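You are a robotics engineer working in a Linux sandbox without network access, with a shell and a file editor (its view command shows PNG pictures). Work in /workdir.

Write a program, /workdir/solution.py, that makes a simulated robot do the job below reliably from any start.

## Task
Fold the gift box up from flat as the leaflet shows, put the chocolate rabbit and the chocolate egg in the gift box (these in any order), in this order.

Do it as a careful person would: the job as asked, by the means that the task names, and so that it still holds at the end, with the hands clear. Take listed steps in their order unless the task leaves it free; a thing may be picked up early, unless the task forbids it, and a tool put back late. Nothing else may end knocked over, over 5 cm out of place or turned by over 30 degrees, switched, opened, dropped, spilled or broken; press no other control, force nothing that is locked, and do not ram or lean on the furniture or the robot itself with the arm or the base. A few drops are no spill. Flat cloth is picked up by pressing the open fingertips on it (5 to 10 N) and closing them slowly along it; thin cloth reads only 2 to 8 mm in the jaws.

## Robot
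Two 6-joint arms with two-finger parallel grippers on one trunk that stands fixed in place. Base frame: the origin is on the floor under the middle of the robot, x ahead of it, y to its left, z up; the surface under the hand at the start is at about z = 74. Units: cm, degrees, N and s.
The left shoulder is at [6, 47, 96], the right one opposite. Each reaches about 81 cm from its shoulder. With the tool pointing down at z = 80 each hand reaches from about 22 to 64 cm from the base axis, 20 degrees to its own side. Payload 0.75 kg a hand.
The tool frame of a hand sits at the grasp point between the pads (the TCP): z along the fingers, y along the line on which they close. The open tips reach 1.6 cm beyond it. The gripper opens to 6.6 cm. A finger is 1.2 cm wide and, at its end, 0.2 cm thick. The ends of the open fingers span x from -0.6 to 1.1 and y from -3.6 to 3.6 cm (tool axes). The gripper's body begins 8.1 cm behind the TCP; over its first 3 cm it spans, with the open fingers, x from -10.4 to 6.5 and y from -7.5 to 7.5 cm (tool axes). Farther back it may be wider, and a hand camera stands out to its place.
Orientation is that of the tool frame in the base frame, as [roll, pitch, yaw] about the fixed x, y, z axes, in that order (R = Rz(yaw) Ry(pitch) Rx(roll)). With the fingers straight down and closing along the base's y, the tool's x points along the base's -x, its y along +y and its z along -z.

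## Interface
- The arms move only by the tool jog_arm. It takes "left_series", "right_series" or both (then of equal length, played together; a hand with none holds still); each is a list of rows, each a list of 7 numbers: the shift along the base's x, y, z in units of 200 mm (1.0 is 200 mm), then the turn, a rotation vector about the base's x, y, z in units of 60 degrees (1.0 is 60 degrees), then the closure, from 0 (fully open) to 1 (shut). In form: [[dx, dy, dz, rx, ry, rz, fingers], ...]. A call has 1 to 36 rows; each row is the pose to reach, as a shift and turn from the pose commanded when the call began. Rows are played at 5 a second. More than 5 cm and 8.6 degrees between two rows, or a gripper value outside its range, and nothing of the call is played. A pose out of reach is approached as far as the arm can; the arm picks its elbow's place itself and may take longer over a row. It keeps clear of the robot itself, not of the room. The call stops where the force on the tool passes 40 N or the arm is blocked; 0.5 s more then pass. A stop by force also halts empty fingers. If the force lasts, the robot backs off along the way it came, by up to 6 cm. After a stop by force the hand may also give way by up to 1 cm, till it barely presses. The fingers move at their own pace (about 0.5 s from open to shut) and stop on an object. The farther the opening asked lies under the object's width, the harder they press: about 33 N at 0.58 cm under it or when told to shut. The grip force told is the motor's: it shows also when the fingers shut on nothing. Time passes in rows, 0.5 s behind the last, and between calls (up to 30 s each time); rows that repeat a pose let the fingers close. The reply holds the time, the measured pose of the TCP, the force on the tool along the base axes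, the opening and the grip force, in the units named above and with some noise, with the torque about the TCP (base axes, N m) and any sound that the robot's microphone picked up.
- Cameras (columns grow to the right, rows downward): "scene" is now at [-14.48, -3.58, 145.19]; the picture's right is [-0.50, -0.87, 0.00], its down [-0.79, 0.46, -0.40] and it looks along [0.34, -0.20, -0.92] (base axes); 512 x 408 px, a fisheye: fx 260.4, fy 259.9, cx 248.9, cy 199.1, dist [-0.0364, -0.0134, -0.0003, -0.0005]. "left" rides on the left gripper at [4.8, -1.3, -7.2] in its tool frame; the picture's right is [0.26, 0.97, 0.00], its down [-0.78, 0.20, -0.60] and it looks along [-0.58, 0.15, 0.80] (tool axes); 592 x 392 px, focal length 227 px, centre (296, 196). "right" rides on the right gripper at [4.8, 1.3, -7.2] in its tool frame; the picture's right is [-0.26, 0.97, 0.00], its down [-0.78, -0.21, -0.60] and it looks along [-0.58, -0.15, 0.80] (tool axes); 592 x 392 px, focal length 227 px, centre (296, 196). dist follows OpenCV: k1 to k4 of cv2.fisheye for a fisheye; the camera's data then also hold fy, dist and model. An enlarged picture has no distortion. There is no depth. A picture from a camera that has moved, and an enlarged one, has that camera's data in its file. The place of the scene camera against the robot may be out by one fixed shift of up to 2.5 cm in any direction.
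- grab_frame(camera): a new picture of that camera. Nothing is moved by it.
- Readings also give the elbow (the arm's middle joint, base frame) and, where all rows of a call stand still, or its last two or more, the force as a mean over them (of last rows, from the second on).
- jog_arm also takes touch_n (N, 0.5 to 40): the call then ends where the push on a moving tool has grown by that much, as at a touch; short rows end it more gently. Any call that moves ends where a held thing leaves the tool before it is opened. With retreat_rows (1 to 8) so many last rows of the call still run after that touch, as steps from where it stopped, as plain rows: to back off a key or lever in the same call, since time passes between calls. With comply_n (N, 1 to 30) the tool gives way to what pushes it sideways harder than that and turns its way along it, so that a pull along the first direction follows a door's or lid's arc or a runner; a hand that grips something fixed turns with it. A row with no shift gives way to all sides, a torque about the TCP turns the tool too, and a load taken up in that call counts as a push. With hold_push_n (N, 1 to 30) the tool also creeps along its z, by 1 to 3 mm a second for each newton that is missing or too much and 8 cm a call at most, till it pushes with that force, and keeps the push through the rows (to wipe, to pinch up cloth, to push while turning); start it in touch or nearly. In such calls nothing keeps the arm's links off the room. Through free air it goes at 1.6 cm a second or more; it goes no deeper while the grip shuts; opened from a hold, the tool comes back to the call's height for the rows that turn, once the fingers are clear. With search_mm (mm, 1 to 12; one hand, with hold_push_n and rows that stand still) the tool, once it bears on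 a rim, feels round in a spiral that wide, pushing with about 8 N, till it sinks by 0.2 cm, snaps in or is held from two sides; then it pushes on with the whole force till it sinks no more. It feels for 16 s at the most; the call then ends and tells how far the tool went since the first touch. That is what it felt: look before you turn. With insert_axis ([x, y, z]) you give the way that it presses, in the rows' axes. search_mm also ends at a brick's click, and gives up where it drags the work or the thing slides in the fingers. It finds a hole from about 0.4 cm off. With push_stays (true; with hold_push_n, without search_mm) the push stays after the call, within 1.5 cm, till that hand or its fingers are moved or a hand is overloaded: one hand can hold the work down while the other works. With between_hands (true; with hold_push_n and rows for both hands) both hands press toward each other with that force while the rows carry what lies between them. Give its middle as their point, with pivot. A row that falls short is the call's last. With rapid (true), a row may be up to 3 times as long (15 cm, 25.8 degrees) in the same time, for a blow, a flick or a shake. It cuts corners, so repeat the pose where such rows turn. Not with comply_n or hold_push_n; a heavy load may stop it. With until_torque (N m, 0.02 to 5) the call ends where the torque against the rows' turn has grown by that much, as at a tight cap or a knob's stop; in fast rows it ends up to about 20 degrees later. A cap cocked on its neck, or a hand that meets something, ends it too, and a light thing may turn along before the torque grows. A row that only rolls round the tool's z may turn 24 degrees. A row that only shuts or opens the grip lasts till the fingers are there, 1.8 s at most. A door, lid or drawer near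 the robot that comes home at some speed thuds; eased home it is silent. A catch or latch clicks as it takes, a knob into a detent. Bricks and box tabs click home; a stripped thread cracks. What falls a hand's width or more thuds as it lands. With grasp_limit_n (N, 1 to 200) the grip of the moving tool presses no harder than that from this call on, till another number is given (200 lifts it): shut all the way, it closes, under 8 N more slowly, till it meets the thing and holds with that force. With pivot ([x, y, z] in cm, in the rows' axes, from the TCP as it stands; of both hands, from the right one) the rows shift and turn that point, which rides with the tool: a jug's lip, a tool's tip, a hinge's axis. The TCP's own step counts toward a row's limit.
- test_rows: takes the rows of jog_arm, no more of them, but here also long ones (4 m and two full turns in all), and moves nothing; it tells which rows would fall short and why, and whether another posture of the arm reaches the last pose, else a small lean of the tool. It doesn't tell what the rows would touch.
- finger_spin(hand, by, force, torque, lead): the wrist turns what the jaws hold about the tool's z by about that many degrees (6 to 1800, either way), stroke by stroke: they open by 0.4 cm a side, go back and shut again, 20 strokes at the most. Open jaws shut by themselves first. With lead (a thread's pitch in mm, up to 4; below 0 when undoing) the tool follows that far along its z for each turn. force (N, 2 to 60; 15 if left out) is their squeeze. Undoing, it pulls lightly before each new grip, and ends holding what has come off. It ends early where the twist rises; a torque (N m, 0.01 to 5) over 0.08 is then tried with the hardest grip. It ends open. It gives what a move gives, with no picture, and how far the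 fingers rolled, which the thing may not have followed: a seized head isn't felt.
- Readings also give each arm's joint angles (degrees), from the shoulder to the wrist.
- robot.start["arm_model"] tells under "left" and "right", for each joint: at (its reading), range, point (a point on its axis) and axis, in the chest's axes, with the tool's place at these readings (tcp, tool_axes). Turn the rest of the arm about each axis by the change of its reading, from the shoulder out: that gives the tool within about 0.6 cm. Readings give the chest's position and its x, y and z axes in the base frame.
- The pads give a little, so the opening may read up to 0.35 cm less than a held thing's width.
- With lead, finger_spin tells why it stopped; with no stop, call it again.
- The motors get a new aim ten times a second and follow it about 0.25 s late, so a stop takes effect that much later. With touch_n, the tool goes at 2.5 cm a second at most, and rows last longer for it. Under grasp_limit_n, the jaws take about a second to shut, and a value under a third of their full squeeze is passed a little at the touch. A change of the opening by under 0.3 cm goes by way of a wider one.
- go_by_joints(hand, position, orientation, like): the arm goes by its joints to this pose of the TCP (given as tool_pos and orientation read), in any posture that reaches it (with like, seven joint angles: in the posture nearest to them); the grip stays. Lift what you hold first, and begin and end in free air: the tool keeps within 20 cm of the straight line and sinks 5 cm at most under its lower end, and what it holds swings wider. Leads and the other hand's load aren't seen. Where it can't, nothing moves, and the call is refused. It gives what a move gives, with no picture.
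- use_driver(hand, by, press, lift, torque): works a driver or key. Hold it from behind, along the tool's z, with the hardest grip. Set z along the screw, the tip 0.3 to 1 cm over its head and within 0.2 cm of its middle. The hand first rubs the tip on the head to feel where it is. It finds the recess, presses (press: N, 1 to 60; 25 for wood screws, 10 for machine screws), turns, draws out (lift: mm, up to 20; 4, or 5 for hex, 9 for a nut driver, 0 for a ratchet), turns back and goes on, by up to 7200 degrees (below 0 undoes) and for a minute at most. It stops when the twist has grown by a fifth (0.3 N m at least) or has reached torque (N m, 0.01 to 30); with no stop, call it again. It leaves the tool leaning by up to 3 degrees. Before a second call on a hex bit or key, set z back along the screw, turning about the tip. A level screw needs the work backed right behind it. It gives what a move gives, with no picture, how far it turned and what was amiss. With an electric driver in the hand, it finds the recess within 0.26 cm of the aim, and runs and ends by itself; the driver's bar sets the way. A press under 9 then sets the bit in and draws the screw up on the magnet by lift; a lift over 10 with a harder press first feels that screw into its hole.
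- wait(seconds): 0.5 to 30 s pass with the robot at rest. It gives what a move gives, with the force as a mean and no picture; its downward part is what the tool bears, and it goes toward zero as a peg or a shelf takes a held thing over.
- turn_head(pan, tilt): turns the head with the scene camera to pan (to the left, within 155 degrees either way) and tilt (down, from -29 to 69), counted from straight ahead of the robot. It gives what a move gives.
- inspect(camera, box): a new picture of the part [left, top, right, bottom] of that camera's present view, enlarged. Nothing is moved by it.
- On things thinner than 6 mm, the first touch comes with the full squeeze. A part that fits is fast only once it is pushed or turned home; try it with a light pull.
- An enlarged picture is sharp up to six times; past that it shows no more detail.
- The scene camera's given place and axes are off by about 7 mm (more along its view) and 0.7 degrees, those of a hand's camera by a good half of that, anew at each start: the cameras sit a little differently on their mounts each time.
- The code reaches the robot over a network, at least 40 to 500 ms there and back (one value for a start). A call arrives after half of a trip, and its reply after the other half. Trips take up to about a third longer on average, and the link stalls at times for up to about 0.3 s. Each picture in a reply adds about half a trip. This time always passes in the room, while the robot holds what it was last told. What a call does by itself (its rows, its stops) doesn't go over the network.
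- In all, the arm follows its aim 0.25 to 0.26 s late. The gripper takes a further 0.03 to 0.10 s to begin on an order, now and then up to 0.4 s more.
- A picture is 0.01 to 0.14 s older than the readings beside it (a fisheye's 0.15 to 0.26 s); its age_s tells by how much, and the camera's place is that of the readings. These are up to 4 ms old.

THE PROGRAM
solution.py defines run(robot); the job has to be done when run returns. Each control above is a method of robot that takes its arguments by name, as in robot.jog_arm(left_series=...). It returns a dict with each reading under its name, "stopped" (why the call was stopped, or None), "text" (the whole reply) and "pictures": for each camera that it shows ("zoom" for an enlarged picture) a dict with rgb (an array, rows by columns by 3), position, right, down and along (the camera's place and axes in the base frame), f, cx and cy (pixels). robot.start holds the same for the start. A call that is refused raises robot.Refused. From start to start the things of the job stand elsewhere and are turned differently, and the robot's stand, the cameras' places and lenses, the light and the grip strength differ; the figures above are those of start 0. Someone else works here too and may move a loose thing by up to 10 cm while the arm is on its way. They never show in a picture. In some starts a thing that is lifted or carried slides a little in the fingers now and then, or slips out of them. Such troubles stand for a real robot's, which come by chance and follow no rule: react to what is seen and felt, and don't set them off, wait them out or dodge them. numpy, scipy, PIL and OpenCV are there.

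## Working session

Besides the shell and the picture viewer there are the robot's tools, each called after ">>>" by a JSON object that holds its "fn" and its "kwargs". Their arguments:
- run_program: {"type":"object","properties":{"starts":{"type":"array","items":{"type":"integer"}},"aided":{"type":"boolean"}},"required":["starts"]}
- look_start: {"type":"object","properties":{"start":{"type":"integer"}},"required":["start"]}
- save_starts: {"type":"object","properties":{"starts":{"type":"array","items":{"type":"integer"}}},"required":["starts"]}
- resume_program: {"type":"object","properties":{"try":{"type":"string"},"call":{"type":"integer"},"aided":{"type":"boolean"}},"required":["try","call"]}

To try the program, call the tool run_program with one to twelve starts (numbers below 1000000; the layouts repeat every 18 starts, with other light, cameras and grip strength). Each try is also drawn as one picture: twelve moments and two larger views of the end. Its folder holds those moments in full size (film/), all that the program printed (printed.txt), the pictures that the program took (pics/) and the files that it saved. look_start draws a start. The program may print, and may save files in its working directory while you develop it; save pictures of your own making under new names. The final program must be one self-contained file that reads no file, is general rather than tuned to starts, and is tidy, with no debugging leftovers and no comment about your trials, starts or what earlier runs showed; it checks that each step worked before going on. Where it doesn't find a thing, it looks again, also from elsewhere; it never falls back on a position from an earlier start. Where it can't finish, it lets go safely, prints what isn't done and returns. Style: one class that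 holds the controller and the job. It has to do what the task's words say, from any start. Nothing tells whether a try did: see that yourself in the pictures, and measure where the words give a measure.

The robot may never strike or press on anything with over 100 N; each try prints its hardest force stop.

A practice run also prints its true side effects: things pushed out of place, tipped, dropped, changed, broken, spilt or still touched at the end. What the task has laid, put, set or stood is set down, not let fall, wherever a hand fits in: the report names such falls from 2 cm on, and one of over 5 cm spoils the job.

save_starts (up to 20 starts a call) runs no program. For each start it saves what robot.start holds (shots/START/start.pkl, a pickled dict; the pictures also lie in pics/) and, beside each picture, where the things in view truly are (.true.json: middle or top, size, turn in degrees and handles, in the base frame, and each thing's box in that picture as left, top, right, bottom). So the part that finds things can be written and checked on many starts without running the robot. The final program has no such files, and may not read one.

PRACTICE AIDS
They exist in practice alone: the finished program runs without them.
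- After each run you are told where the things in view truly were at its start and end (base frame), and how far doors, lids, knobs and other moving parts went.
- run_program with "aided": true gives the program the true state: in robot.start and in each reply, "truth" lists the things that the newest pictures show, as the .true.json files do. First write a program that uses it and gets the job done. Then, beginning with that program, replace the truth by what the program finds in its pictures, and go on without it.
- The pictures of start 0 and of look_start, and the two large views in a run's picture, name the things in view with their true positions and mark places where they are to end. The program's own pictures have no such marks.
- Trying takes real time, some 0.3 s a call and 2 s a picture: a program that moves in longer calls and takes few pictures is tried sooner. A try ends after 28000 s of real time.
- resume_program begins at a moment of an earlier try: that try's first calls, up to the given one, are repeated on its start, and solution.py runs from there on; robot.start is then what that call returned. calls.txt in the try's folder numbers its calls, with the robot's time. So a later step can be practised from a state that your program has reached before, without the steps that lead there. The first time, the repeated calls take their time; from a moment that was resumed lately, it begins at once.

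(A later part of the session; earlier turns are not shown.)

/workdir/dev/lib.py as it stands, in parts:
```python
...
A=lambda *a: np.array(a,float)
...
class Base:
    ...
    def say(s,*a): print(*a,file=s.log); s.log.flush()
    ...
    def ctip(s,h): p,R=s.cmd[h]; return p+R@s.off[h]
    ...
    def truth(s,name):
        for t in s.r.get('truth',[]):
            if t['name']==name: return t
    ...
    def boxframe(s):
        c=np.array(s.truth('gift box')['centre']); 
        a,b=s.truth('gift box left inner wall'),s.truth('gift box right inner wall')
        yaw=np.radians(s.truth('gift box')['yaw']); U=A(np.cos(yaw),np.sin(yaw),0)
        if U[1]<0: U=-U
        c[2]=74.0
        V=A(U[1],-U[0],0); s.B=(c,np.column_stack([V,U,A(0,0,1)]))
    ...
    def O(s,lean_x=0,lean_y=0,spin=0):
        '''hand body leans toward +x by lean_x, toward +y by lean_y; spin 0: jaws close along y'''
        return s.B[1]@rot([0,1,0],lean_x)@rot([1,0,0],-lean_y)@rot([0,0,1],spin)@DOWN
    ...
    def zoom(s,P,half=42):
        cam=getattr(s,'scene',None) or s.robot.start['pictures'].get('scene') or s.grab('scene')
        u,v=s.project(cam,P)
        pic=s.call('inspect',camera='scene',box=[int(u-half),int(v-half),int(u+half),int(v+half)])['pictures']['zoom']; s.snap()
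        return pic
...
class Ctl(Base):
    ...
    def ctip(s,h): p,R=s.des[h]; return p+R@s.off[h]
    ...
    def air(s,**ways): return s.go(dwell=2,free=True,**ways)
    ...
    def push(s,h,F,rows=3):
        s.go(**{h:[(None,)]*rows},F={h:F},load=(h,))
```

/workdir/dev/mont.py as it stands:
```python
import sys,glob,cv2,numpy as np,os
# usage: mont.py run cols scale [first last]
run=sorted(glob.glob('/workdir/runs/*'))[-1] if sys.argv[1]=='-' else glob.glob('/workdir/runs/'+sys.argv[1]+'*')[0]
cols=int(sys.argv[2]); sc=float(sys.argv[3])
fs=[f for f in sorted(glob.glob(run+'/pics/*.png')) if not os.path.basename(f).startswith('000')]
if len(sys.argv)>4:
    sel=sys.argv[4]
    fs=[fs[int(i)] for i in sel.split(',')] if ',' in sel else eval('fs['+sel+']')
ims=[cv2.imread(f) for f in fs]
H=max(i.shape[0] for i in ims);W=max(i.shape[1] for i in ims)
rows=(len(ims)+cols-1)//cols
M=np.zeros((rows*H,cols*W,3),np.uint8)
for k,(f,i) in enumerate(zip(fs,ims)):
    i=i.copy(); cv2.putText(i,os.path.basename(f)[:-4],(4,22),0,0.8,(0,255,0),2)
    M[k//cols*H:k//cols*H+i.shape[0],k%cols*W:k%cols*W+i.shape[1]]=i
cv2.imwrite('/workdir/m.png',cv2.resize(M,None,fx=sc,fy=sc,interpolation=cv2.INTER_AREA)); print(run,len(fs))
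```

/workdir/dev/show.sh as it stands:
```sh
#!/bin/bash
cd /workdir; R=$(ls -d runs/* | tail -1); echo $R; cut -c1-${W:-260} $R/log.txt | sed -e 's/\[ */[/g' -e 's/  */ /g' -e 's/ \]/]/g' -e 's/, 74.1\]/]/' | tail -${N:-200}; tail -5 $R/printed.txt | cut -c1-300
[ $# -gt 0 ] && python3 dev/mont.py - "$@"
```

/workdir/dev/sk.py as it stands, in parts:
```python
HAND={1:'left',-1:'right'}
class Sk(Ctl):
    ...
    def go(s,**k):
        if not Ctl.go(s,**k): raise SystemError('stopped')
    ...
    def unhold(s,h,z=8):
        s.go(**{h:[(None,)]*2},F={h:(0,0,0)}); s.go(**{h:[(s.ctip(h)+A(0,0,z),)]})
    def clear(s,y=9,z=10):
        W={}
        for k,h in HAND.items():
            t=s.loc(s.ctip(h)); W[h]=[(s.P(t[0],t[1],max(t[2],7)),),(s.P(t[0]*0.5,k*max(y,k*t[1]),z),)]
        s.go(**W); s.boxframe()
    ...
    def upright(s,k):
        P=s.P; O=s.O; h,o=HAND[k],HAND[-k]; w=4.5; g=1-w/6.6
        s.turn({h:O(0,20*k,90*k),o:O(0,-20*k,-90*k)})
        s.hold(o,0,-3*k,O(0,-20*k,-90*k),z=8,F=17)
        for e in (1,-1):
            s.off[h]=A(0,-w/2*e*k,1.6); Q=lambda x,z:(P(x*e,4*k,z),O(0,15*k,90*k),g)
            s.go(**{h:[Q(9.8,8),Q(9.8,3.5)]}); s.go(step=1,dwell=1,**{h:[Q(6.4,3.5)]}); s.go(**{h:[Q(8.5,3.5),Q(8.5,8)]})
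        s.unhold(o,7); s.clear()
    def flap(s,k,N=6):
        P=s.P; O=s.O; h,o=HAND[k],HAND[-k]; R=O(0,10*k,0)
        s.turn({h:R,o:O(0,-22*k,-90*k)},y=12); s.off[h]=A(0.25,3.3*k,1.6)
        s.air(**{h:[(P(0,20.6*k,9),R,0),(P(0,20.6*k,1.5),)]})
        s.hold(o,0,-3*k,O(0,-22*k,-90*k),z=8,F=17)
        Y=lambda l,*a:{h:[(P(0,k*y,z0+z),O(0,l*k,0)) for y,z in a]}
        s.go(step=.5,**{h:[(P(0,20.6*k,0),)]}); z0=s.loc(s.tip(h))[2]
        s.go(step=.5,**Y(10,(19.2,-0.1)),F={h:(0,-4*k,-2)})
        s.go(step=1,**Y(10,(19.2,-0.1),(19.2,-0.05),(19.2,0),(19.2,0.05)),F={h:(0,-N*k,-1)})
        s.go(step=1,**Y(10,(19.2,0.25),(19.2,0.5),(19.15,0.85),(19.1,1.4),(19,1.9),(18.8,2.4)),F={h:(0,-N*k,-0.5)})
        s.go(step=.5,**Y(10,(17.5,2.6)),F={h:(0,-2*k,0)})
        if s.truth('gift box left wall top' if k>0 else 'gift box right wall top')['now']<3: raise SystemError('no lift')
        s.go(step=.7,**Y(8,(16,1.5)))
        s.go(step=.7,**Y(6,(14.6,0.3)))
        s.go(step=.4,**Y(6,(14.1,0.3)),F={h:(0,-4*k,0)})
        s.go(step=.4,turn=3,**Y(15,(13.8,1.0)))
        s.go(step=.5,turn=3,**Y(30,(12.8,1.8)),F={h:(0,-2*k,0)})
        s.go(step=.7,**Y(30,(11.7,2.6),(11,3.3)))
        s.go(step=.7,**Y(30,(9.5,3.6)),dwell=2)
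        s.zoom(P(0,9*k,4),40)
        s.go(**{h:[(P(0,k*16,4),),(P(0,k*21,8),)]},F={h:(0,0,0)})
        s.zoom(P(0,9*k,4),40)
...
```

>>> {"fn": "resume_program", "kwargs": {"try": "034_start0", "call": 125, "aided": true}}

```text
start 0: the program ran to its end; ended at 336 s after 49 calls; force stops 1, the hardest at 40 N; side effects: favour is still touched; favour left inner is still touched; picture: runs/039_start0/film.png
truly, at the start (base frame, cm): gift box middle [39.7, -4.1, 74.1], turned -96.0 degrees; chocolate rabbit middle [58.6, 19.6, 77.9], turned 77.0 degrees; gift box inside top [40.1, -4.1, 74.3], turned -96.0 degrees; chocolate egg middle [34.7, -43.0, 75.5], turned 110.0 degrees; gift box left front ear middle [32.5, 8.4, 74.1], turned to 0.0 degrees (shut 90.0, open 0.0); gift box left wall top middle [41.2, 10.3, 74.1], turned to 0.0 degrees (shut 90.0, open 0.0); gift box left outer wall middle [40.9, 7.6, 74.1], turned to 0.0 degrees (shut 90.0, open 0.0); gift box left inner wall middle [41.5, 13.0, 74.1], turned to 0.0 degrees (shut 90.0, open 0.0); gift box right inner wall middle [37.8, -21.1, 74.1], turned to 0.0 degrees (shut 90.0, open 0.0); gift box right wall top middle [38.1, -18.5, 74.1], turned to 0.0 degrees (shut 90.0, open 0.0); gift box front wall middle [31.1, -3.2, 74.1], turned to 0.0 degrees (shut 90.0, open 0.0); gift box right back ear middle [46.8, -16.6, 74.1], turned to 0.0 degrees (shut 90.0, open 0.0); gift box left back ear middle [49.3, 6.7, 74.1], turned to 0.0 degrees (shut 90.0, open 0.0); gift box right outer wall middle [38.4, -15.7, 74.1], turned to 0.0 degrees (shut 90.0, open 0.0); gift box right front ear middle [30.0, -14.8, 74.1], turned to 0.0 degrees (shut 90.0, open 0.0); gift box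 back wall middle [48.2, -5.0, 74.1], turned to -0.0 degrees (shut 90.0, open 0.0)
truly, at the end (base frame, cm): gift box middle [37.8, 3.8, 74.1], turned -89.0 degrees; chocolate rabbit middle [58.6, 19.6, 77.9], turned 77.0 degrees; gift box inside top [38.2, 3.8, 74.3], turned -89.0 degrees; chocolate egg middle [34.7, -43.0, 75.5], turned 110.0 degrees; gift box left wall top middle [37.6, 12.0, 79.2], turned to 20.9 degrees (shut 90.0, open 0.0); gift box left inner wall middle [37.6, 9.4, 79.3], turned to 61.3 degrees (shut 90.0, open 0.0); gift box left outer wall middle [37.5, 12.6, 76.5], turned to 101.4 degrees (shut 90.0, open 0.0); gift box left back ear middle [42.7, 11.2, 77.1], turned to 128.4 degrees (shut 90.0, open 0.0); gift box left front ear middle [32.5, 11.0, 77.1], turned to 127.9 degrees (shut 90.0, open 0.0); gift box right front ear middle [33.5, -5.5, 77.3], turned to 86.0 degrees (shut 90.0, open 0.0); gift box front wall middle [30.7, 3.6, 76.4], turned to 67.3 degrees (shut 90.0, open 0.0); gift box back wall middle [44.8, 4.0, 76.4], turned to 67.4 degrees (shut 90.0, open 0.0); gift box right back ear middle [42.7, -6.1, 77.2], turned to 68.6 degrees (shut 90.0, open 0.0); gift box right outer wall middle [38.1, -8.0, 74.2], turned to 0.6 degrees (shut 90.0, open 0.0); gift box right wall top middle [38.1, -10.7, 74.2], turned to 0.5 degrees (shut 90.0, open 0.0); gift box right inner wall middle [38.2, -13.4, 74.3], turned to -0.0 degrees (shut 90.0, open 0.0)
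truly, parts that move: gift box left front ear turns from 90 (shut) to 0 (open) degrees: 0 at the start, 0 to 138.1 on the way, 127.9 at the end; gift box left wall top turns from 90 (shut) to 0 (open) degrees: 0 at the start, 0 to 30.1 on the way, 20.9 at the end; gift box left outer wall turns from 90 (shut) to 0 (open) degrees: 0 at the start, -0.1 to 103.6 on the way, 101.4 at the end; gift box left inner wall turns from 90 (shut) to 0 (open) degrees: 0 at the start, -0.1 to 79.2 on the way, 61.3 at the end; gift box right inner wall turns from 90 (shut) to 0 (open) degrees: 0 at the start, 0 to 0 on the way, -0 at the end; gift box right wall top turns from 90 (shut) to 0 (open) degrees: 0 at the start, 0 to 0.7 on the way, 0.5 at the end; gift box front wall turns from 90 (shut) to 0 (open) degrees: 0 at the start, 0 to 87 on the way, 67.3 at the end; gift box right back ear turns from 90 (shut) to 0 (open) degrees: 0 at the start, 0 to 68.6 on the way, 68.6 at the end
```

```bash
cd /workdir; dev/show.sh 3 0.8 0: | grep -E "=|ERR|STOP|gap|lick|runs"
```

```text
runs/039_start0
#126 l [0. 10. 11.3] e[0. 0. 0.3] F[11. -11. -6.] w0.0 r [0.4 -10.1 11.1] e[0.4 -0.1 0.1] F[14. 15. -2.] w3.6 box[37.2, 4.3]-87.0,0 BW=70 FW=56 LBE=84 LFE=83 RBE=68 RFE=86
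 hand gap 0.1
#132 l [6.6 4.1 3.8] e[0.2 0.1 0.3] F[16. -15. -6.] w4.5 BW=87
#133 l [8.5 3.9 8.1] e[0. -0.1 0.1] F[-2. 1. -10.] w4.5 BW=71
 hand gap 0.1
#135 l [-6.4 3.9 3.6] e[-0. -0.1 0.1] F[-12. 11. 4.] w4.5 FW=87
#136 l [-8.4 4. 8.1] e[0.1 -0. 0.1] F[-1. 2. -10.] w4.5 FW=71
#149 l [0.2 18.9 2.4] e[0.2 0.1 0.1] F[-1. 11. -10.] w6.6 LIW=11 LOW=3 LWT=12
#150 l [0.3 18.6 2.5] e[0.3 1.1 -0.1] F[-13. 26. 8.] w6.6 box[37.5, 4.4]-88.0,0 LIW=16 LOW=-0 LWT=16
#151 l [0.1 16. 1.6] e[0.1 -0. 0.1] F[-10. 15. 3.] w6.6 box[37.5, 4.3]-88.0,0 LIW=35 LOW=9 LWT=18
#152 l [0.1 14.5 0.4] e[0.1 -0.1 0.1] F[-9. 13. 6.] w6.6 LIW=42 LOW=12 LWT=22
#153 l [0.2 14.4 0.4] e[0.2 0.3 0.1] F[-12. 22. 7.] w6.6 LIW=44
#154 l [0.2 14. 1.] e[0.2 0.2 0.] F[12. -5. -7.] w6.6 LIW=32 LOW=19 LWT=19
#155 l [0.1 13. 1.7] e[0.1 0.2 -0.1] F[13. -6. -10.] w6.6 LIW=21 LOW=31 LWT=12
#156 l [0. 11. 3.1] e[0. 0. -0.2] F[-0. 4. -13.] w6.6 LOW=60 LWT=9
#157 l [0.1 9.5 3.5] e[0.1 -0. -0.1] F[-11. 13. 4.] w6.6 LBE=88 LFE=88 LOW=86
#159 l [0. 21. 8.1] e[0. 0. 0.1] F[13. -7. -8.] w6.6 LBE=84 LFE=83 LOW=43
#162 l [0. 13.3 6.6] e[0. 0. 0.] F[-10. 10. 5.] w5.2 LIW=23 LOW=67 LWT=11
#163 l [0.1 10.9 6.6] e[0.1 0.1 0.1] F[-10. 10. 4.] w5.3 LBE=87 LFE=87 LIW=24 LOW=84 LWT=12
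#164 l [0.1 8.9 5.9] e[0.1 0.1 0.1] F[-9. 12. 5.] w5.3 LBE=106 LFE=106 LIW=29 LOW=96 LWT=16
#165 l [0.1 7.6 5.] e[0.1 -0. 0.1] F[-9. 11. 8.] w5.3 BW=68 FW=69 LBE=119 LFE=119 LIW=41 LOW=99 LWT=25
#166 l [0.2 7.2 4.4] e[0.2 -0.1 0.5] F[-10. 12. 10.] w5.2 FW=66 LBE=122 LFE=124 LIW=44 LOW=101 LWT=30
#168 l [0.3 6.9 4.] e[0.3 -0.6 1.1] F[-2. 0. 14.] w5.2 BW=65 LBE=128 LFE=126 LIW=54 LWT=24
#169 l [0.4 6.6 4.1] e[0.4 -1. 1.8] F[-15. 14. 23.] w4.7 FW=68 LBE=131 LFE=129 LIW=58 LOW=103
#170 l [0.4 6.6 4.4] e[0.4 -1.3 2.4] F[-16. 15. 25.] w4.1 box[37.6, 4.3]-88.0,0 LBE=129 LIW=64 LWT=19
#172 l [0.3 6.6 4.6] e[0.3 -1.6 2.8] F[-16. 13. 26.] w3.7 LIW=72 LWT=13
#173 l [0.4 6.6 4.8] e[0.4 -2. 3.2] F[-18. 15. 29.] w3.4 LIW=79 LWT=7
STOP stopped in row 3 (left hand): the force on the tool passed its limit at 40 N (the readings are from after the stop); the commanded pose is now the measured one []
#174 l [0.7 6.8 5.2] e[0. 0. 0.] F[7. -9. 7.] w1.5 box[37.8, 3.9]-89.0,0 BW=68 LBE=137 LFE=138 LIW=69 LWT=16
ERR stopped
/workdir/runs/039_start0 4
```

View /workdir/m.png

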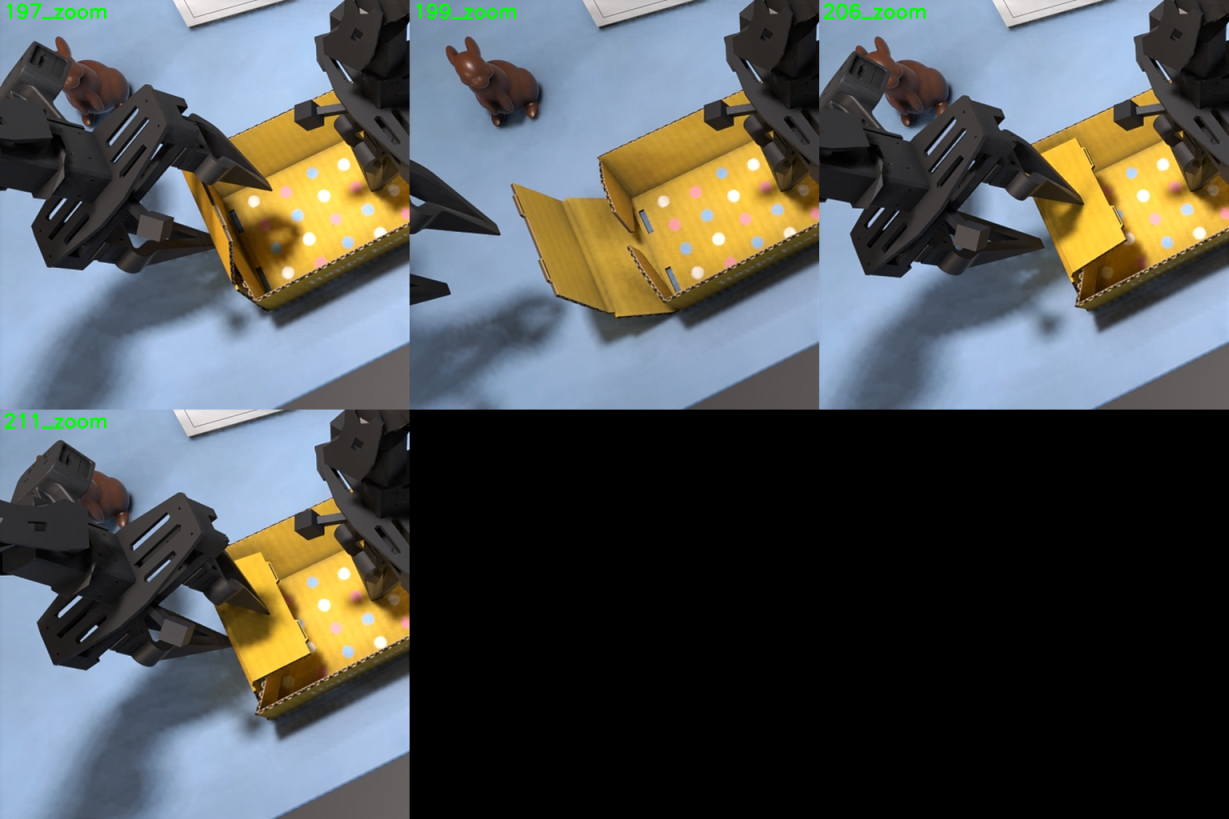

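```bash
cd /workdir
grep -n "#13[6-9]\|#14[0-2]" runs/039*/log.txt | cut -c1-80
python3 - <<'E'
t=open('dev/sk.py').read()
i=t.index("        s.go(step=.5,**Y(10,(17.5,2.6))")
t=t[:i]+'''        s.go(step=.7,**Y(10,(18.4,3.1),(17.5,3.7)),F={h:(0,-3*k,0)})
        if s.truth('gift box left wall top' if k>0 else 'gift box right wall top')['now']<3: raise SystemError('no lift')
        s.go(step=.7,**Y(10,(16,3.8)),F={h:(0,-1*k,0)})
        s.go(step=.7,**Y(10,(14.5,3.6)))
        s.go(step=.7,**Y(10,(13.2,3.4)))
        s.go(step=.7,**Y(10,(12.2,2.7)),F={h:(0,-1*k,-1)},dwell=1)
        s.go(step=1.5,**Y(15,(13.2,3.6),(17,3.6),(17,1)),F={h:(0,0,0)})
        s.zoom(P(0,9*k,4),40)
        s.go(step=.5,**Y(15,(16,0)))
        s.go(step=.5,**Y(15,(14.3,0)),F={h:(0,-4*k,-1)})
        s.go(step=1,**Y(15,(14.3,0),(14.3,0.1),(14.25,0.3),(14.2,0.6),(14.1,1.0),(13.9,1.5)),F={h:(0,-N*k,0)})
        s.go(step=.5,turn=3,**Y(30,(12.8,1.9)),F={h:(0,-2*k,0)})
        s.go(step=.7,**Y(30,(11.7,2.6),(11,3.3)))
        s.go(step=.7,**Y(30,(10.3,3.5)),dwell=2)
        s.zoom(P(0,9*k,4),40)
        s.go(**{h:[(P(0,k*16,3.5),),(P(0,k*21,6),)]},F={h:(0,0,0)})
        s.zoom(P(0,9*k,4),40)
    def roll(s,k):
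        P=s.P; O=s.O; h,o=HAND[k],HAND[-k]
        s.off[h]=A(0.25,0,1.6)
        def Q(y,z,lean,w):
            l=np.radians(lean); return (P(0,k*(y+w/2*np.cos(l)),z-w/2*np.sin(l)),O(0,lean*k,0),1-w/6.6)
        s.air(**{h:[Q(15.5,10,33,4.4),Q(14.5,6.3,33,4.4)]})
        for y,z in ((10.5,6.3),(8.5,6.0),(7.2,5.5),(6.3,5.1),(5.9,4.8)):
            s.go(step=1,dwell=1,**{h:[Q(y,z,33,4.4)]})
        s.zoom(P(0,9*k,4),40)
        for b in (15,30,45,60,75,90):
            t=np.radians(b); y=8.45-2.8*np.cos(t)-0.1*np.sin(t); z=4.85-2.8*np.sin(t)+0.2*np.cos(t); lean=min(30,(90-b)*0.45)
            s.go(step=0.6,turn=3,dwell=1,**{h:[Q(y,z,lean,(9.65-y)/np.cos(np.radians(lean)))]})
            if b==45: s.zoom(P(0,9*k,4),40)
        s.go(**{h:[(None,None,1)]*4})
        s.zoom(P(0,9*k,4),40)
        s.go(**{h:[(None,None,0.55)]*3}); s.go(**{h:[(s.ctip(h)+A(0,0,8),)]})
        s.unhold(o,7); s.clear()
'''
open('dev/sk.py','w').write(t)
E
cat > dev/e7.py <<'E'
def run(robot):
    s=Sk(robot,('039',139)); s.boxframe()
    try:
        s.flap(1); s.roll(1); s.zoom(s.P(0,0,2))
    except SystemError as e: s.say('ERR',e)
E
cat dev/lib.py dev/sk.py dev/e7.py > solution.py
```

```text
13:#136 l [-8.4  4.   8.1] e[ 0.1 -0.   0.1] F[ -1.   2. -10.] w4.5  FW=71
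14:#137 r [-0.1 -3.   0.5] e[-0.1  0.   0.2] F[-3. -4.  3.] w0.0 
15:#138 r [ 0.2 -2.8  7.3] e[ 0.2  0.2 -0. ] F[-3. -2. -9.] w0.0 
16:#139 l [-4.2  8.8 10.1] e[ 0.  -0.2  0.1] F[ 11. -11.  -7.] w4.5 r [ 0.2 -9. 
17:#140 l [-0.  12.  10.9] e[-0.  -0.  -0.1] F[-9. 10. -0.] w4.5 r [  0.2 -12.1 
18:#141 l [ 0.  20.8  1.4] e[ 0.   0.2 -0.1] F[ 2. -2.  7.] w6.6 
19:#142 r [-0.  -3.   1.6] e[-0.  -0.   0.1] F[2. 0. 5.] w0.0 
```

>>> {"fn": "resume_program", "kwargs": {"try": "039_start0", "call": 139, "aided": true}}

```text
start 0: the program ran to its end; ended at 355 s after 43 calls; force stops 0; side effects: favour is still touched; favour left side is still touched; favour left inner is still touched; picture: runs/040_start0/film.png
truly, at the start (base frame, cm): gift box middle [39.7, -4.1, 74.1], turned -96.0 degrees; chocolate rabbit middle [58.6, 19.6, 77.9], turned 77.0 degrees; gift box inside top [40.1, -4.1, 74.3], turned -96.0 degrees; chocolate egg middle [34.7, -43.0, 75.5], turned 110.0 degrees; gift box left front ear middle [32.5, 8.4, 74.1], turned to 0.0 degrees (shut 90.0, open 0.0); gift box left wall top middle [41.2, 10.3, 74.1], turned to 0.0 degrees (shut 90.0, open 0.0); gift box left outer wall middle [40.9, 7.6, 74.1], turned to 0.0 degrees (shut 90.0, open 0.0); gift box left inner wall middle [41.5, 13.0, 74.1], turned to 0.0 degrees (shut 90.0, open 0.0); gift box right inner wall middle [37.8, -21.1, 74.1], turned to 0.0 degrees (shut 90.0, open 0.0); gift box right wall top middle [38.1, -18.5, 74.1], turned to 0.0 degrees (shut 90.0, open 0.0); gift box front wall middle [31.1, -3.2, 74.1], turned to 0.0 degrees (shut 90.0, open 0.0); gift box right back ear middle [46.8, -16.6, 74.1], turned to 0.0 degrees (shut 90.0, open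 0.0); gift box left back ear middle [49.3, 6.7, 74.1], turned to 0.0 degrees (shut 90.0, open 0.0); gift box right outer wall middle [38.4, -15.7, 74.1], turned to 0.0 degrees (shut 90.0, open 0.0); gift box right front ear middle [30.0, -14.8, 74.1], turned to 0.0 degrees (shut 90.0, open 0.0); gift box back wall middle [48.2, -5.0, 74.1], turned to -0.0 degrees (shut 90.0, open 0.0)
truly, at the end (base frame, cm): gift box middle [37.5, 4.3, 74.1], turned -88.0 degrees; chocolate rabbit middle [58.6, 19.6, 77.9], turned 77.0 degrees; gift box inside top [37.9, 4.3, 74.3], turned -88.0 degrees; chocolate egg middle [34.7, -43.0, 75.5], turned 110.0 degrees; gift box left wall top middle [37.2, 13.0, 79.1], turned to 66.8 degrees (shut 90.0, open 0.0); gift box left inner wall middle [37.3, 10.4, 78.8], turned to 31.1 degrees (shut 90.0, open 0.0); gift box left outer wall middle [37.2, 13.5, 76.6], turned to 92.6 degrees (shut 90.0, open 0.0); gift box left back ear middle [41.7, 11.5, 76.6], turned to 136.2 degrees (shut 90.0, open 0.0); gift box left front ear middle [32.8, 11.2, 76.6], turned to 135.7 degrees (shut 90.0, open 0.0); gift box right front ear middle [34.2, -5.0, 76.6], turned to 86.4 degrees (shut 90.0, open 0.0); gift box front wall middle [31.2, 4.0, 76.6], turned to 85.3 degrees (shut 90.0, open 0.0); gift box back wall middle [43.9, 4.5, 76.6], turned to 85.3 degrees (shut 90.0, open 0.0); gift box right outer wall middle [37.9, -7.5, 74.2], turned to 0.4 degrees (shut 90.0, open 0.0); gift box right wall top middle [38.0, -10.2, 74.2], turned to 0.6 degrees (shut 90.0, open 0.0); gift box right inner wall middle [38.1, -12.9, 74.2], turned to -0.0 degrees (shut 90.0, open 0.0); leaflet middle [69.3, -11.6, 87.3], turned -99.0 degrees
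truly, parts that move: gift box left front ear turns from 90 (shut) to 0 (open) degrees: 0 at the start, 0 to 136.2 on the way, 135.7 at the end; gift box left wall top turns from 90 (shut) to 0 (open) degrees: 0 at the start, 0 to 116 on the way, 66.8 at the end; gift box left outer wall turns from 90 (shut) to 0 (open) degrees: 0 at the start, 0 to 95 on the way, 92.6 at the end; gift box left inner wall turns from 90 (shut) to 0 (open) degrees: 0 at the start, 0 to 36.2 on the way, 31.1 at the end; gift box right inner wall turns from 90 (shut) to 0 (open) degrees: 0 at the start, 0 to 0 on the way, -0 at the end; gift box right wall top turns from 90 (shut) to 0 (open) degrees: 0 at the start, 0 to 0.7 on the way, 0.6 at the end; gift box front wall turns from 90 (shut) to 0 (open) degrees: 0 at the start, 0 to 86.5 on the way, 85.3 at the end; gift box right back ear turns from 90 (shut) to 0 (open) degrees: 0 at the start, 0 to 68.4 on the way, 68.4 at the end
```

```bash
cd /workdir; dev/show.sh 3 0.8 0: | grep -E "=|ERR|STOP|gap|lick|runs"
```

```text
runs/040_start0
#140 l [0.1 11.9 11.1] e[0.1 -0.1 0.1] F[-9. 10. 0.] w4.5 r [0.3 -12.1 11.2] e[0.3 -0.1 0.2] F[14. 12. -4.] w0.0 box[37.3, 4.4]-87.0,0 BW=71 FW=71 LBE=84 LFE=83 RBE=68 RFE=86
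#149 l [0.1 18.9 2.3] e[0.1 0.1 -0.] F[-2. 12. -9.] w6.6 box[37.4, 4.4]-88.0,0 LIW=10 LOW=4 LWT=11
#150 l [0.2 17.5 3.9] e[0.2 0. 0.2] F[-1. 7. -8.] w6.6 LIW=16 LWT=29
#151 l [0.1 16.1 3.8] e[0.1 0.1 0.] F[-11. 14. 5.] w6.6 LOW=12 LWT=36
#152 l [0.1 14.7 3.6] e[0.1 0.2 0.] F[-11. 16. 5.] w6.6 LIW=14 LWT=55
#153 l [0.1 13.4 3.4] e[0.1 0.2 0.] F[-10. 14. 4.] w6.6 LOW=7 LWT=88
#154 l [0.1 12.4 2.6] e[0.1 0.2 -0.] F[-10. 14. 6.] w6.6 LIW=12 LOW=4 LWT=116
#155 l [-0.2 17.2 0.8] e[-0.2 0.2 -0.1] F[0. 0. 6.] w6.6 LIW=4 LOW=1 LWT=59
#157 l [0. 16. 0.] e[0. 0. 0.] F[-9. 10. 7.] w6.6 LFE=85
#158 l [0.1 14.2 -0.] e[0.1 -0.1 0.] F[-12. 16. 8.] w6.6 LFE=83 LWT=67
#159 l [0.1 13.8 1.5] e[0.1 -0.1 0.1] F[4. 4. -10.] w6.6 LOW=19
#160 l [0.1 13.3 1.8] e[0.1 0.5 -0.1] F[12. -5. -9.] w6.6 box[37.4, 4.3]-88.0,0 LOW=27 LWT=59
#161 l [0. 11.1 3.2] e[0. 0.1 -0.1] F[0. 2. -13.] w6.6 LOW=60
#162 l [0. 10.4 3.5] e[0. 0.1 0.] F[-11. 14. 5.] w6.6 LOW=71
#164 l [0.1 20.9 6.2] e[0.1 -0.1 0.2] F[11. -8. -8.] w6.6 LOW=34
#167 l [0.1 12.4 5.1] e[0.1 0. -0.] F[-9. 10. 6.] w4.3 LOW=48 LWT=78
#168 l [0.1 10.4 4.8] e[0.1 0.1 -0.1] F[-9. 10. 6.] w4.3 LFE=85 LOW=63 LWT=86
#169 l [0.1 8.9 4.5] e[0.1 -0.1 0.2] F[-12. 11. 7.] w4.4 LBE=110 LFE=109 LOW=79 LWT=83
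#170 l [0.1 8. 4.2] e[0.1 -0.1 0.3] F[-10. 12. 8.] w4.4 BW=76 FW=76 LBE=126 LFE=125 LIW=6 LOW=88 LWT=82
#171 l [0.1 7.6 3.9] e[0.1 -0.2 0.3] F[-10. 11. 10.] w4.4 BW=79 FW=80 LBE=134 LFE=133 LOW=93
#173 l [0.2 7.3 3.8] e[0.2 -0.4 0.6] F[-9. 12. 13.] w4.5 BW=81 FW=82 LBE=136 LFE=135 LIW=9 LOW=95 LWT=78
#174 l [0.2 7.2 3.9] e[0.2 -0.6 1.2] F[-13. 16. 20.] w4.2 box[37.5, 4.3]-88.0,0 LIW=14 LWT=76
#175 l [0.2 7.2 4.1] e[0.2 -0.9 1.7] F[-14. 15. 23.] w3.9 LIW=16
#177 l [0.2 7.2 4.3] e[0.2 -1.1 2.1] F[-17. 16. 23.] w3.7 BW=83 FW=83 LIW=18
#178 l [0.2 7.2 4.5] e[0.2 -1.5 2.4] F[-15. 15. 24.] w3.5 LIW=21 LWT=73
#179 l [0.2 7.2 4.6] e[0.2 -1.8 2.6] F[-16. 13. 25.] w3.4 LIW=25 LWT=70
#180 l [0.2 7.3 4.6] e[0.2 -1.7 2.6] F[-12. 9. 27.] w3.3 BW=85 FW=85 LIW=35 LOW=93 LWT=63
STOP None ["left hand out of reach, approached as far as the arm can: row 1 (row 1: the arm can't take that pose from this posture; short by 0.0 cm and 4.0 degrees)"]
#182 l [0.2 7.3 4.7] e[0. 0. 0.] F[2. -2. 2.] w3.3 LIW=31 LWT=67
ERR stopped
/workdir/runs/040_start0 6
```

View /workdir/m.png

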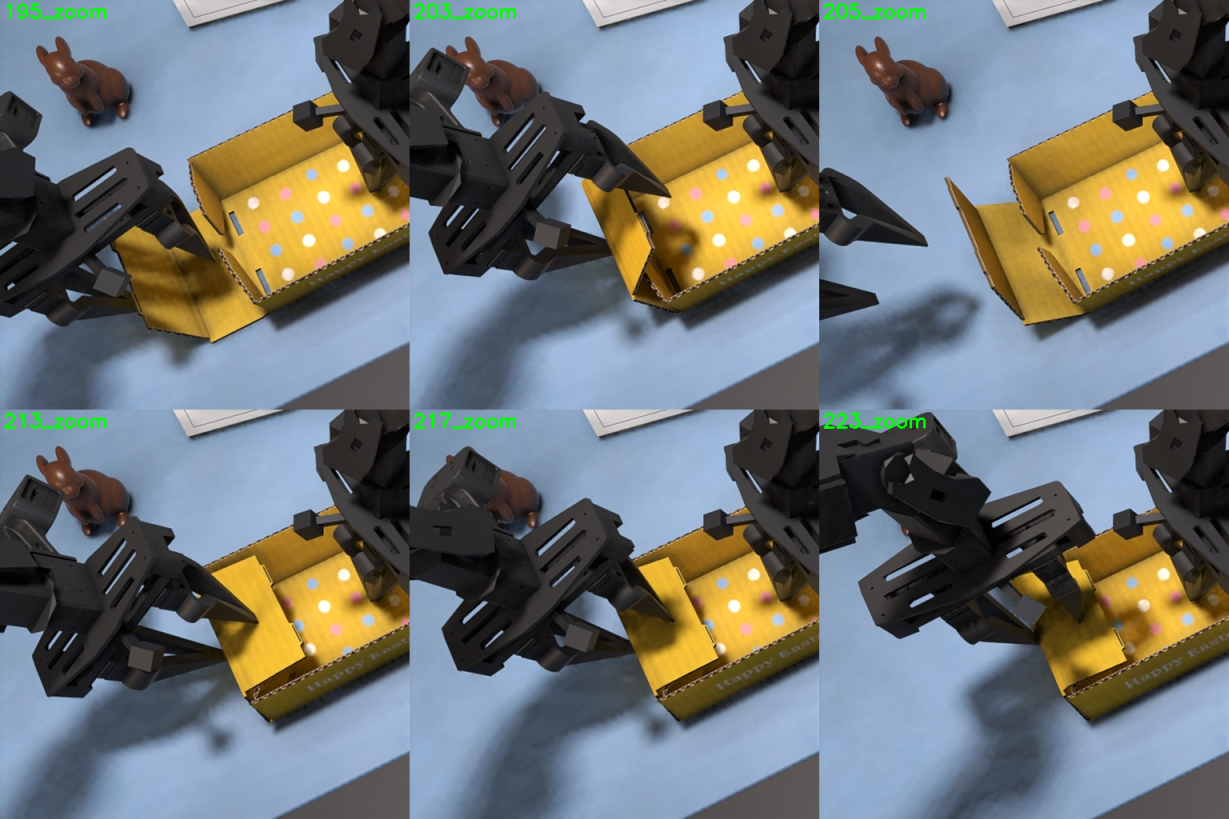

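```bash
cd /workdir
grep -n "#16[3-6]" runs/040*/log.txt | cut -c1-80
python3 - <<'E'
t=open('dev/sk.py').read()
t=t.replace("""        s.go(**{h:[(None,None,0.55)]*3}); s.go(**{h:[(s.ctip(h)+A(0,0,8),)]})
        s.unhold(o,7); s.clear()
""","""        s.go(**{h:[(None,None,0.55)]*3}); s.go(**{h:[(s.ctip(h)+A(0,0,8),)]})
    def press(s,k,F=10):
        P=s.P; O=s.O; h=HAND[k]; s.off[h]=A(0.25,0,1.6); R=O(0,20*k,0)
        s.air(**{h:[(P(0,16*k,8),R,1),(P(0,14.5*k,6.5),)]})
        for y,z in ((10.5,6.5),(8.5,6.1),(7.3,5.5),(7,5)):
            s.go(step=1,dwell=1,**{h:[(P(0,y*k,z),)]})
        s.push(h,(0,0,-F),4); s.st[h]=s.st[h]*0; s.go(**{h:[(None,)]})
""")
open('dev/sk.py','w').write(t)
E
cat > dev/e7.py <<'E'
def run(robot):
    s=Sk(robot,('040',165)); s.boxframe(); P=s.P; O=s.O
    try:
        s.go(left=[(P(0,18,12),)]); s.unhold('right',8); s.boxframe(); s.flap(-1); s.press(-1); s.unhold('left',8); s.boxframe()
        s.off['left']=A(0,0,1.6); s.go(left=[(P(0,14,13),),(P(0,14,13),O(0,30,0))]); s.zoom(s.P(0,0,2),50)
        s.roll(1); s.zoom(s.P(0,0,2))
    except SystemError as e: s.say('ERR',e)
E
cat dev/lib.py dev/sk.py dev/e7.py > solution.py
```

```text
23:#164 l [ 0.1 20.9  6.2] e[ 0.1 -0.1  0.2] F[11. -8. -8.] w6.6  LOW=34
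24:#166 l [ 0.  16.4  5. ] e[ 0.   0.1 -0.1] F[-9.  7.  7.] w4.4 
```

>>> {"fn": "resume_program", "kwargs": {"try": "040_start0", "call": 165, "aided": true}}

```text
start 0: the program ran to its end; ended at 416 s after 54 calls; force stops 0; side effects: favour right inner is still touched; favour left side is still touched; favour left inner is still touched; picture: runs/041_start0/film.png
truly, at the start (base frame, cm): gift box middle [39.7, -4.1, 74.1], turned -96.0 degrees; chocolate rabbit middle [58.6, 19.6, 77.9], turned 77.0 degrees; gift box inside top [40.1, -4.1, 74.3], turned -96.0 degrees; chocolate egg middle [34.7, -43.0, 75.5], turned 110.0 degrees; gift box left front ear middle [32.5, 8.4, 74.1], turned to 0.0 degrees (shut 90.0, open 0.0); gift box left wall top middle [41.2, 10.3, 74.1], turned to 0.0 degrees (shut 90.0, open 0.0); gift box left outer wall middle [40.9, 7.6, 74.1], turned to 0.0 degrees (shut 90.0, open 0.0); gift box left inner wall middle [41.5, 13.0, 74.1], turned to 0.0 degrees (shut 90.0, open 0.0); gift box right inner wall middle [37.8, -21.1, 74.1], turned to 0.0 degrees (shut 90.0, open 0.0); gift box right wall top middle [38.1, -18.5, 74.1], turned to 0.0 degrees (shut 90.0, open 0.0); gift box front wall middle [31.1, -3.2, 74.1], turned to 0.0 degrees (shut 90.0, open 0.0); gift box right back ear middle [46.8, -16.6, 74.1], turned to 0.0 degrees (shut 90.0, open 0.0); gift box left back ear middle [49.3, 6.7, 74.1], turned to 0.0 degrees (shut 90.0, open 0.0); gift box right outer wall middle [38.4, -15.7, 74.1], turned to 0.0 degrees (shut 90.0, open 0.0); gift box right front ear middle [30.0, -14.8, 74.1], turned to 0.0 degrees (shut 90.0, open 0.0); gift box back wall middle [48.2, -5.0, 74.1],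 turned to -0.0 degrees (shut 90.0, open 0.0)
truly, at the end (base frame, cm): gift box middle [37.7, 4.0, 74.1], turned -87.0 degrees; chocolate rabbit middle [58.6, 19.6, 77.9], turned 77.0 degrees; gift box inside top [38.1, 4.0, 74.3], turned -87.0 degrees; chocolate egg middle [34.7, -43.0, 75.5], turned 110.0 degrees; gift box left inner wall middle [37.3, 12.4, 76.8], turned to 100.3 degrees (shut 90.0, open 0.0); gift box left outer wall middle [37.2, 13.4, 76.6], turned to 89.2 degrees (shut 90.0, open 0.0); gift box left wall top middle [37.3, 13.1, 79.1], turned to 72.7 degrees (shut 90.0, open 0.0); gift box right inner wall middle [38.0, -2.8, 78.9], turned to 8.4 degrees (shut 90.0, open 0.0); gift box right wall top middle [38.2, -5.5, 78.9], turned to 90.4 degrees (shut 90.0, open 0.0); gift box left back ear middle [40.9, 13.2, 76.7], turned to 89.4 degrees (shut 90.0, open 0.0); gift box left front ear middle [33.6, 12.8, 76.7], turned to 89.4 degrees (shut 90.0, open 0.0); gift box right outer wall middle [38.2, -5.6, 76.5], turned to 84.0 degrees (shut 90.0, open 0.0); gift box front wall middle [31.3, 3.7, 76.5], turned to 84.9 degrees (shut 90.0, open 0.0); gift box back wall middle [44.1, 4.3, 76.5], turned to 84.9 degrees (shut 90.0, open 0.0); leaflet middle [69.3, -11.6, 87.3], turned -99.0 degrees
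truly, parts that move: gift box left front ear turns from 90 (shut) to 0 (open) degrees: 0 at the start, 0 to 130.3 on the way, 89.4 at the end; gift box left wall top turns from 90 (shut) to 0 (open) degrees: 0 at the start, 0 to 116.3 on the way, 72.7 at the end; gift box left outer wall turns from 90 (shut) to 0 (open) degrees: 0 at the start, 0 to 93.9 on the way, 89.2 at the end; gift box left inner wall turns from 90 (shut) to 0 (open) degrees: 0 at the start, -0.1 to 100.3 on the way, 100.3 at the end; gift box right inner wall turns from 90 (shut) to 0 (open) degrees: 0 at the start, 0 to 17.1 on the way, 8.4 at the end; gift box right wall top turns from 90 (shut) to 0 (open) degrees: 0 at the start, 0 to 114.9 on the way, 90.4 at the end; gift box front wall turns from 90 (shut) to 0 (open) degrees: 0 at the start, 0 to 84.9 on the way, 84.9 at the end; gift box right back ear turns from 90 (shut) to 0 (open) degrees: 0 at the start, 0 to 121.3 on the way, 121.3 at the end
```

```bash
cd /workdir; dev/show.sh 4 0.6 0: | grep -E "=|ERR|STOP|gap|lick|runs"
```

```text
runs/041_start0
#166 l [0.2 18. 12.1] e[0.2 -0. 0.1] F[0. 0. -11.] w6.5 box[37.4, 4.3]-88.0,0 BW=71 FW=71 LBE=84 LFE=83 LIW=4 LOW=34 LWT=57 RFE=86
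#178 r [0.3 -19. 2.5] e[0.3 -0.2 0.] F[-4. -13. -7.] w6.6 box[37.6, 4.2]-87.0,0 RIW=10 ROW=4 RWT=10
#179 r [0.3 -17.7 3.8] e[0.3 -0.2 0.1] F[-13. -18. 4.] w6.6 RIW=17 RWT=30
#180 r [0.3 -16.3 3.9] e[0.3 -0.3 0.1] F[-13. -16. 3.] w6.6 ROW=9 RWT=40
#181 r [0.2 -14.8 3.7] e[0.2 -0.3 0.] F[-13. -18. 4.] w6.6 RIW=15 RWT=58
#182 r [0.2 -13.5 3.6] e[0.2 -0.3 0.2] F[-14. -20. 3.] w6.6 RWT=86
#183 r [0.2 -12.5 2.7] e[0.2 -0.3 -0.] F[-13. -18. 5.] w6.6 RIW=13 ROW=3 RWT=115
#184 r [0.1 -17.1 1.] e[0.1 -0.1 -0.1] F[2. 4. 5.] w6.6 box[37.6, 4.3]-87.0,0 RIW=5 ROW=1 RWT=58
#186 r [0.1 -16. 0.1] e[0.1 -0. 0.1] F[-15. -16. 8.] w6.6 RBE=77 RFE=91
#187 r [0.1 -14.3 0.1] e[0.1 -0. 0.1] F[-15. -19. 7.] w6.6 RFE=107 RWT=70
#188 r [0.1 -14.1 1.3] e[0.1 -0.2 -0.3] F[-2. -11. -10.] w6.6 FW=68 RFE=88 ROW=14
#189 r [0.4 -13.9 1.5] e[0.4 -1.1 -0.5] F[15. 1. -8.] w6.6 ROW=16 RWT=65
#190 r [0.2 -11.1 3.2] e[0.2 -0.1 -0.1] F[2. -3. -9.] w6.6 ROW=60 RWT=59
#191 r [0.2 -10.4 3.5] e[0.2 -0.1 -0.] F[-13. -16. 5.] w6.6 BW=69 RBE=82 ROW=73
#193 r [0.3 -20.9 6.3] e[0.3 0.1 0.3] F[12. 10. -7.] w6.6 ROW=33 RWT=54
#196 r [0.1 -10.5 6.6] e[0.1 0. 0.1] F[-14. -14. 2.] w0.0 ROW=52 RWT=73
#197 r [0.1 -8.5 6.2] e[0.1 -0. 0.1] F[-13. -15. 3.] w0.0 RBE=88 ROW=67 RWT=82
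#198 r [0.1 -7.3 6.] e[0.1 -0. 0.5] F[-11. -13. 8.] w0.0 RBE=108 RFE=109 ROW=79 RWT=80
#199 r [0.1 -6.7 5.8] e[0.1 0.3 0.8] F[-13. -13. 9.] w0.0 BW=72 FW=72 RBE=119 RFE=120 ROW=86
#200 r [0.1 -6.6 5.7] e[0.1 0.4 0.7] F[4. 7. 20.] w0.0 RBE=121 RFE=122 RIW=8
#204 l [-0.1 14.1 12.8] e[-0.1 0.1 -0.2] F[-5. 2. 4.] w0.0 BW=74 FW=74
#207 l [-0.1 12.4 5.] e[-0.1 0.1 -0.1] F[-10. 10. 6.] w4.3 LOW=49 LWT=78
#208 l [-0.1 10.4 4.7] e[-0.1 0.1 -0.1] F[-10. 10. 7.] w4.3 LIW=6 LOW=65 LWT=86
#209 l [-0. 9. 4.4] e[-0. -0.1 0.1] F[-10. 12. 9.] w4.4 BW=76 FW=75 LBE=106 LFE=107 LOW=80 LWT=83 RFE=124 RWT=82
#210 l [-0. 8.1 4.] e[-0. -0.1 0.1] F[-10. 11. 9.] w4.3 BW=80 FW=80 LBE=123 LFE=124 LOW=90 LWT=82 ROW=84 RWT=86
#211 l [0. 7.6 3.9] e[0. -0.1 0.3] F[-9. 11. 11.] w4.3 BW=82 FW=82 LBE=129 LFE=130 LOW=94 RFE=121 RWT=88
#213 l [0.1 7.4 3.8] e[0.1 -0.2 0.6] F[-10. 13. 14.] w4.6 LFE=123 LIW=14 LWT=76
#214 l [0.2 7.3 3.8] e[0.2 -0.5 1.1] F[-11. 16. 20.] w4.2 LIW=20 LWT=73
#215 l [0.2 7.3 4.] e[0.2 -0.7 1.6] F[-16. 17. 22.] w3.9 LIW=27 LWT=69
#217 l [0.2 7.5 4.] e[0.2 -0.8 1.8] F[-18. 19. 24.] w3.4 box[37.7, 4.2]-87.0,0 LFE=118 LIW=59 LWT=47 RWT=90
#218 l [0.2 7.6 4.1] e[0.2 -1. 2.] F[-15. 16. 24.] w3.0 BW=84 FW=84 LFE=111 LIW=90 LOW=92 LWT=24
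STOP stopped in row 3 (left hand): the held thing left the tool; the commanded pose is now the measured one []
#219 l [0. 8.5 2.] e[0. 0. 0.] F[9. -13. 0.] w1.3 box[37.7, 4.0]-87.0,0 LFE=89 LIW=100 LOW=89 LWT=73 RFE=117
ERR stopped
/workdir/runs/041_start0 7
```

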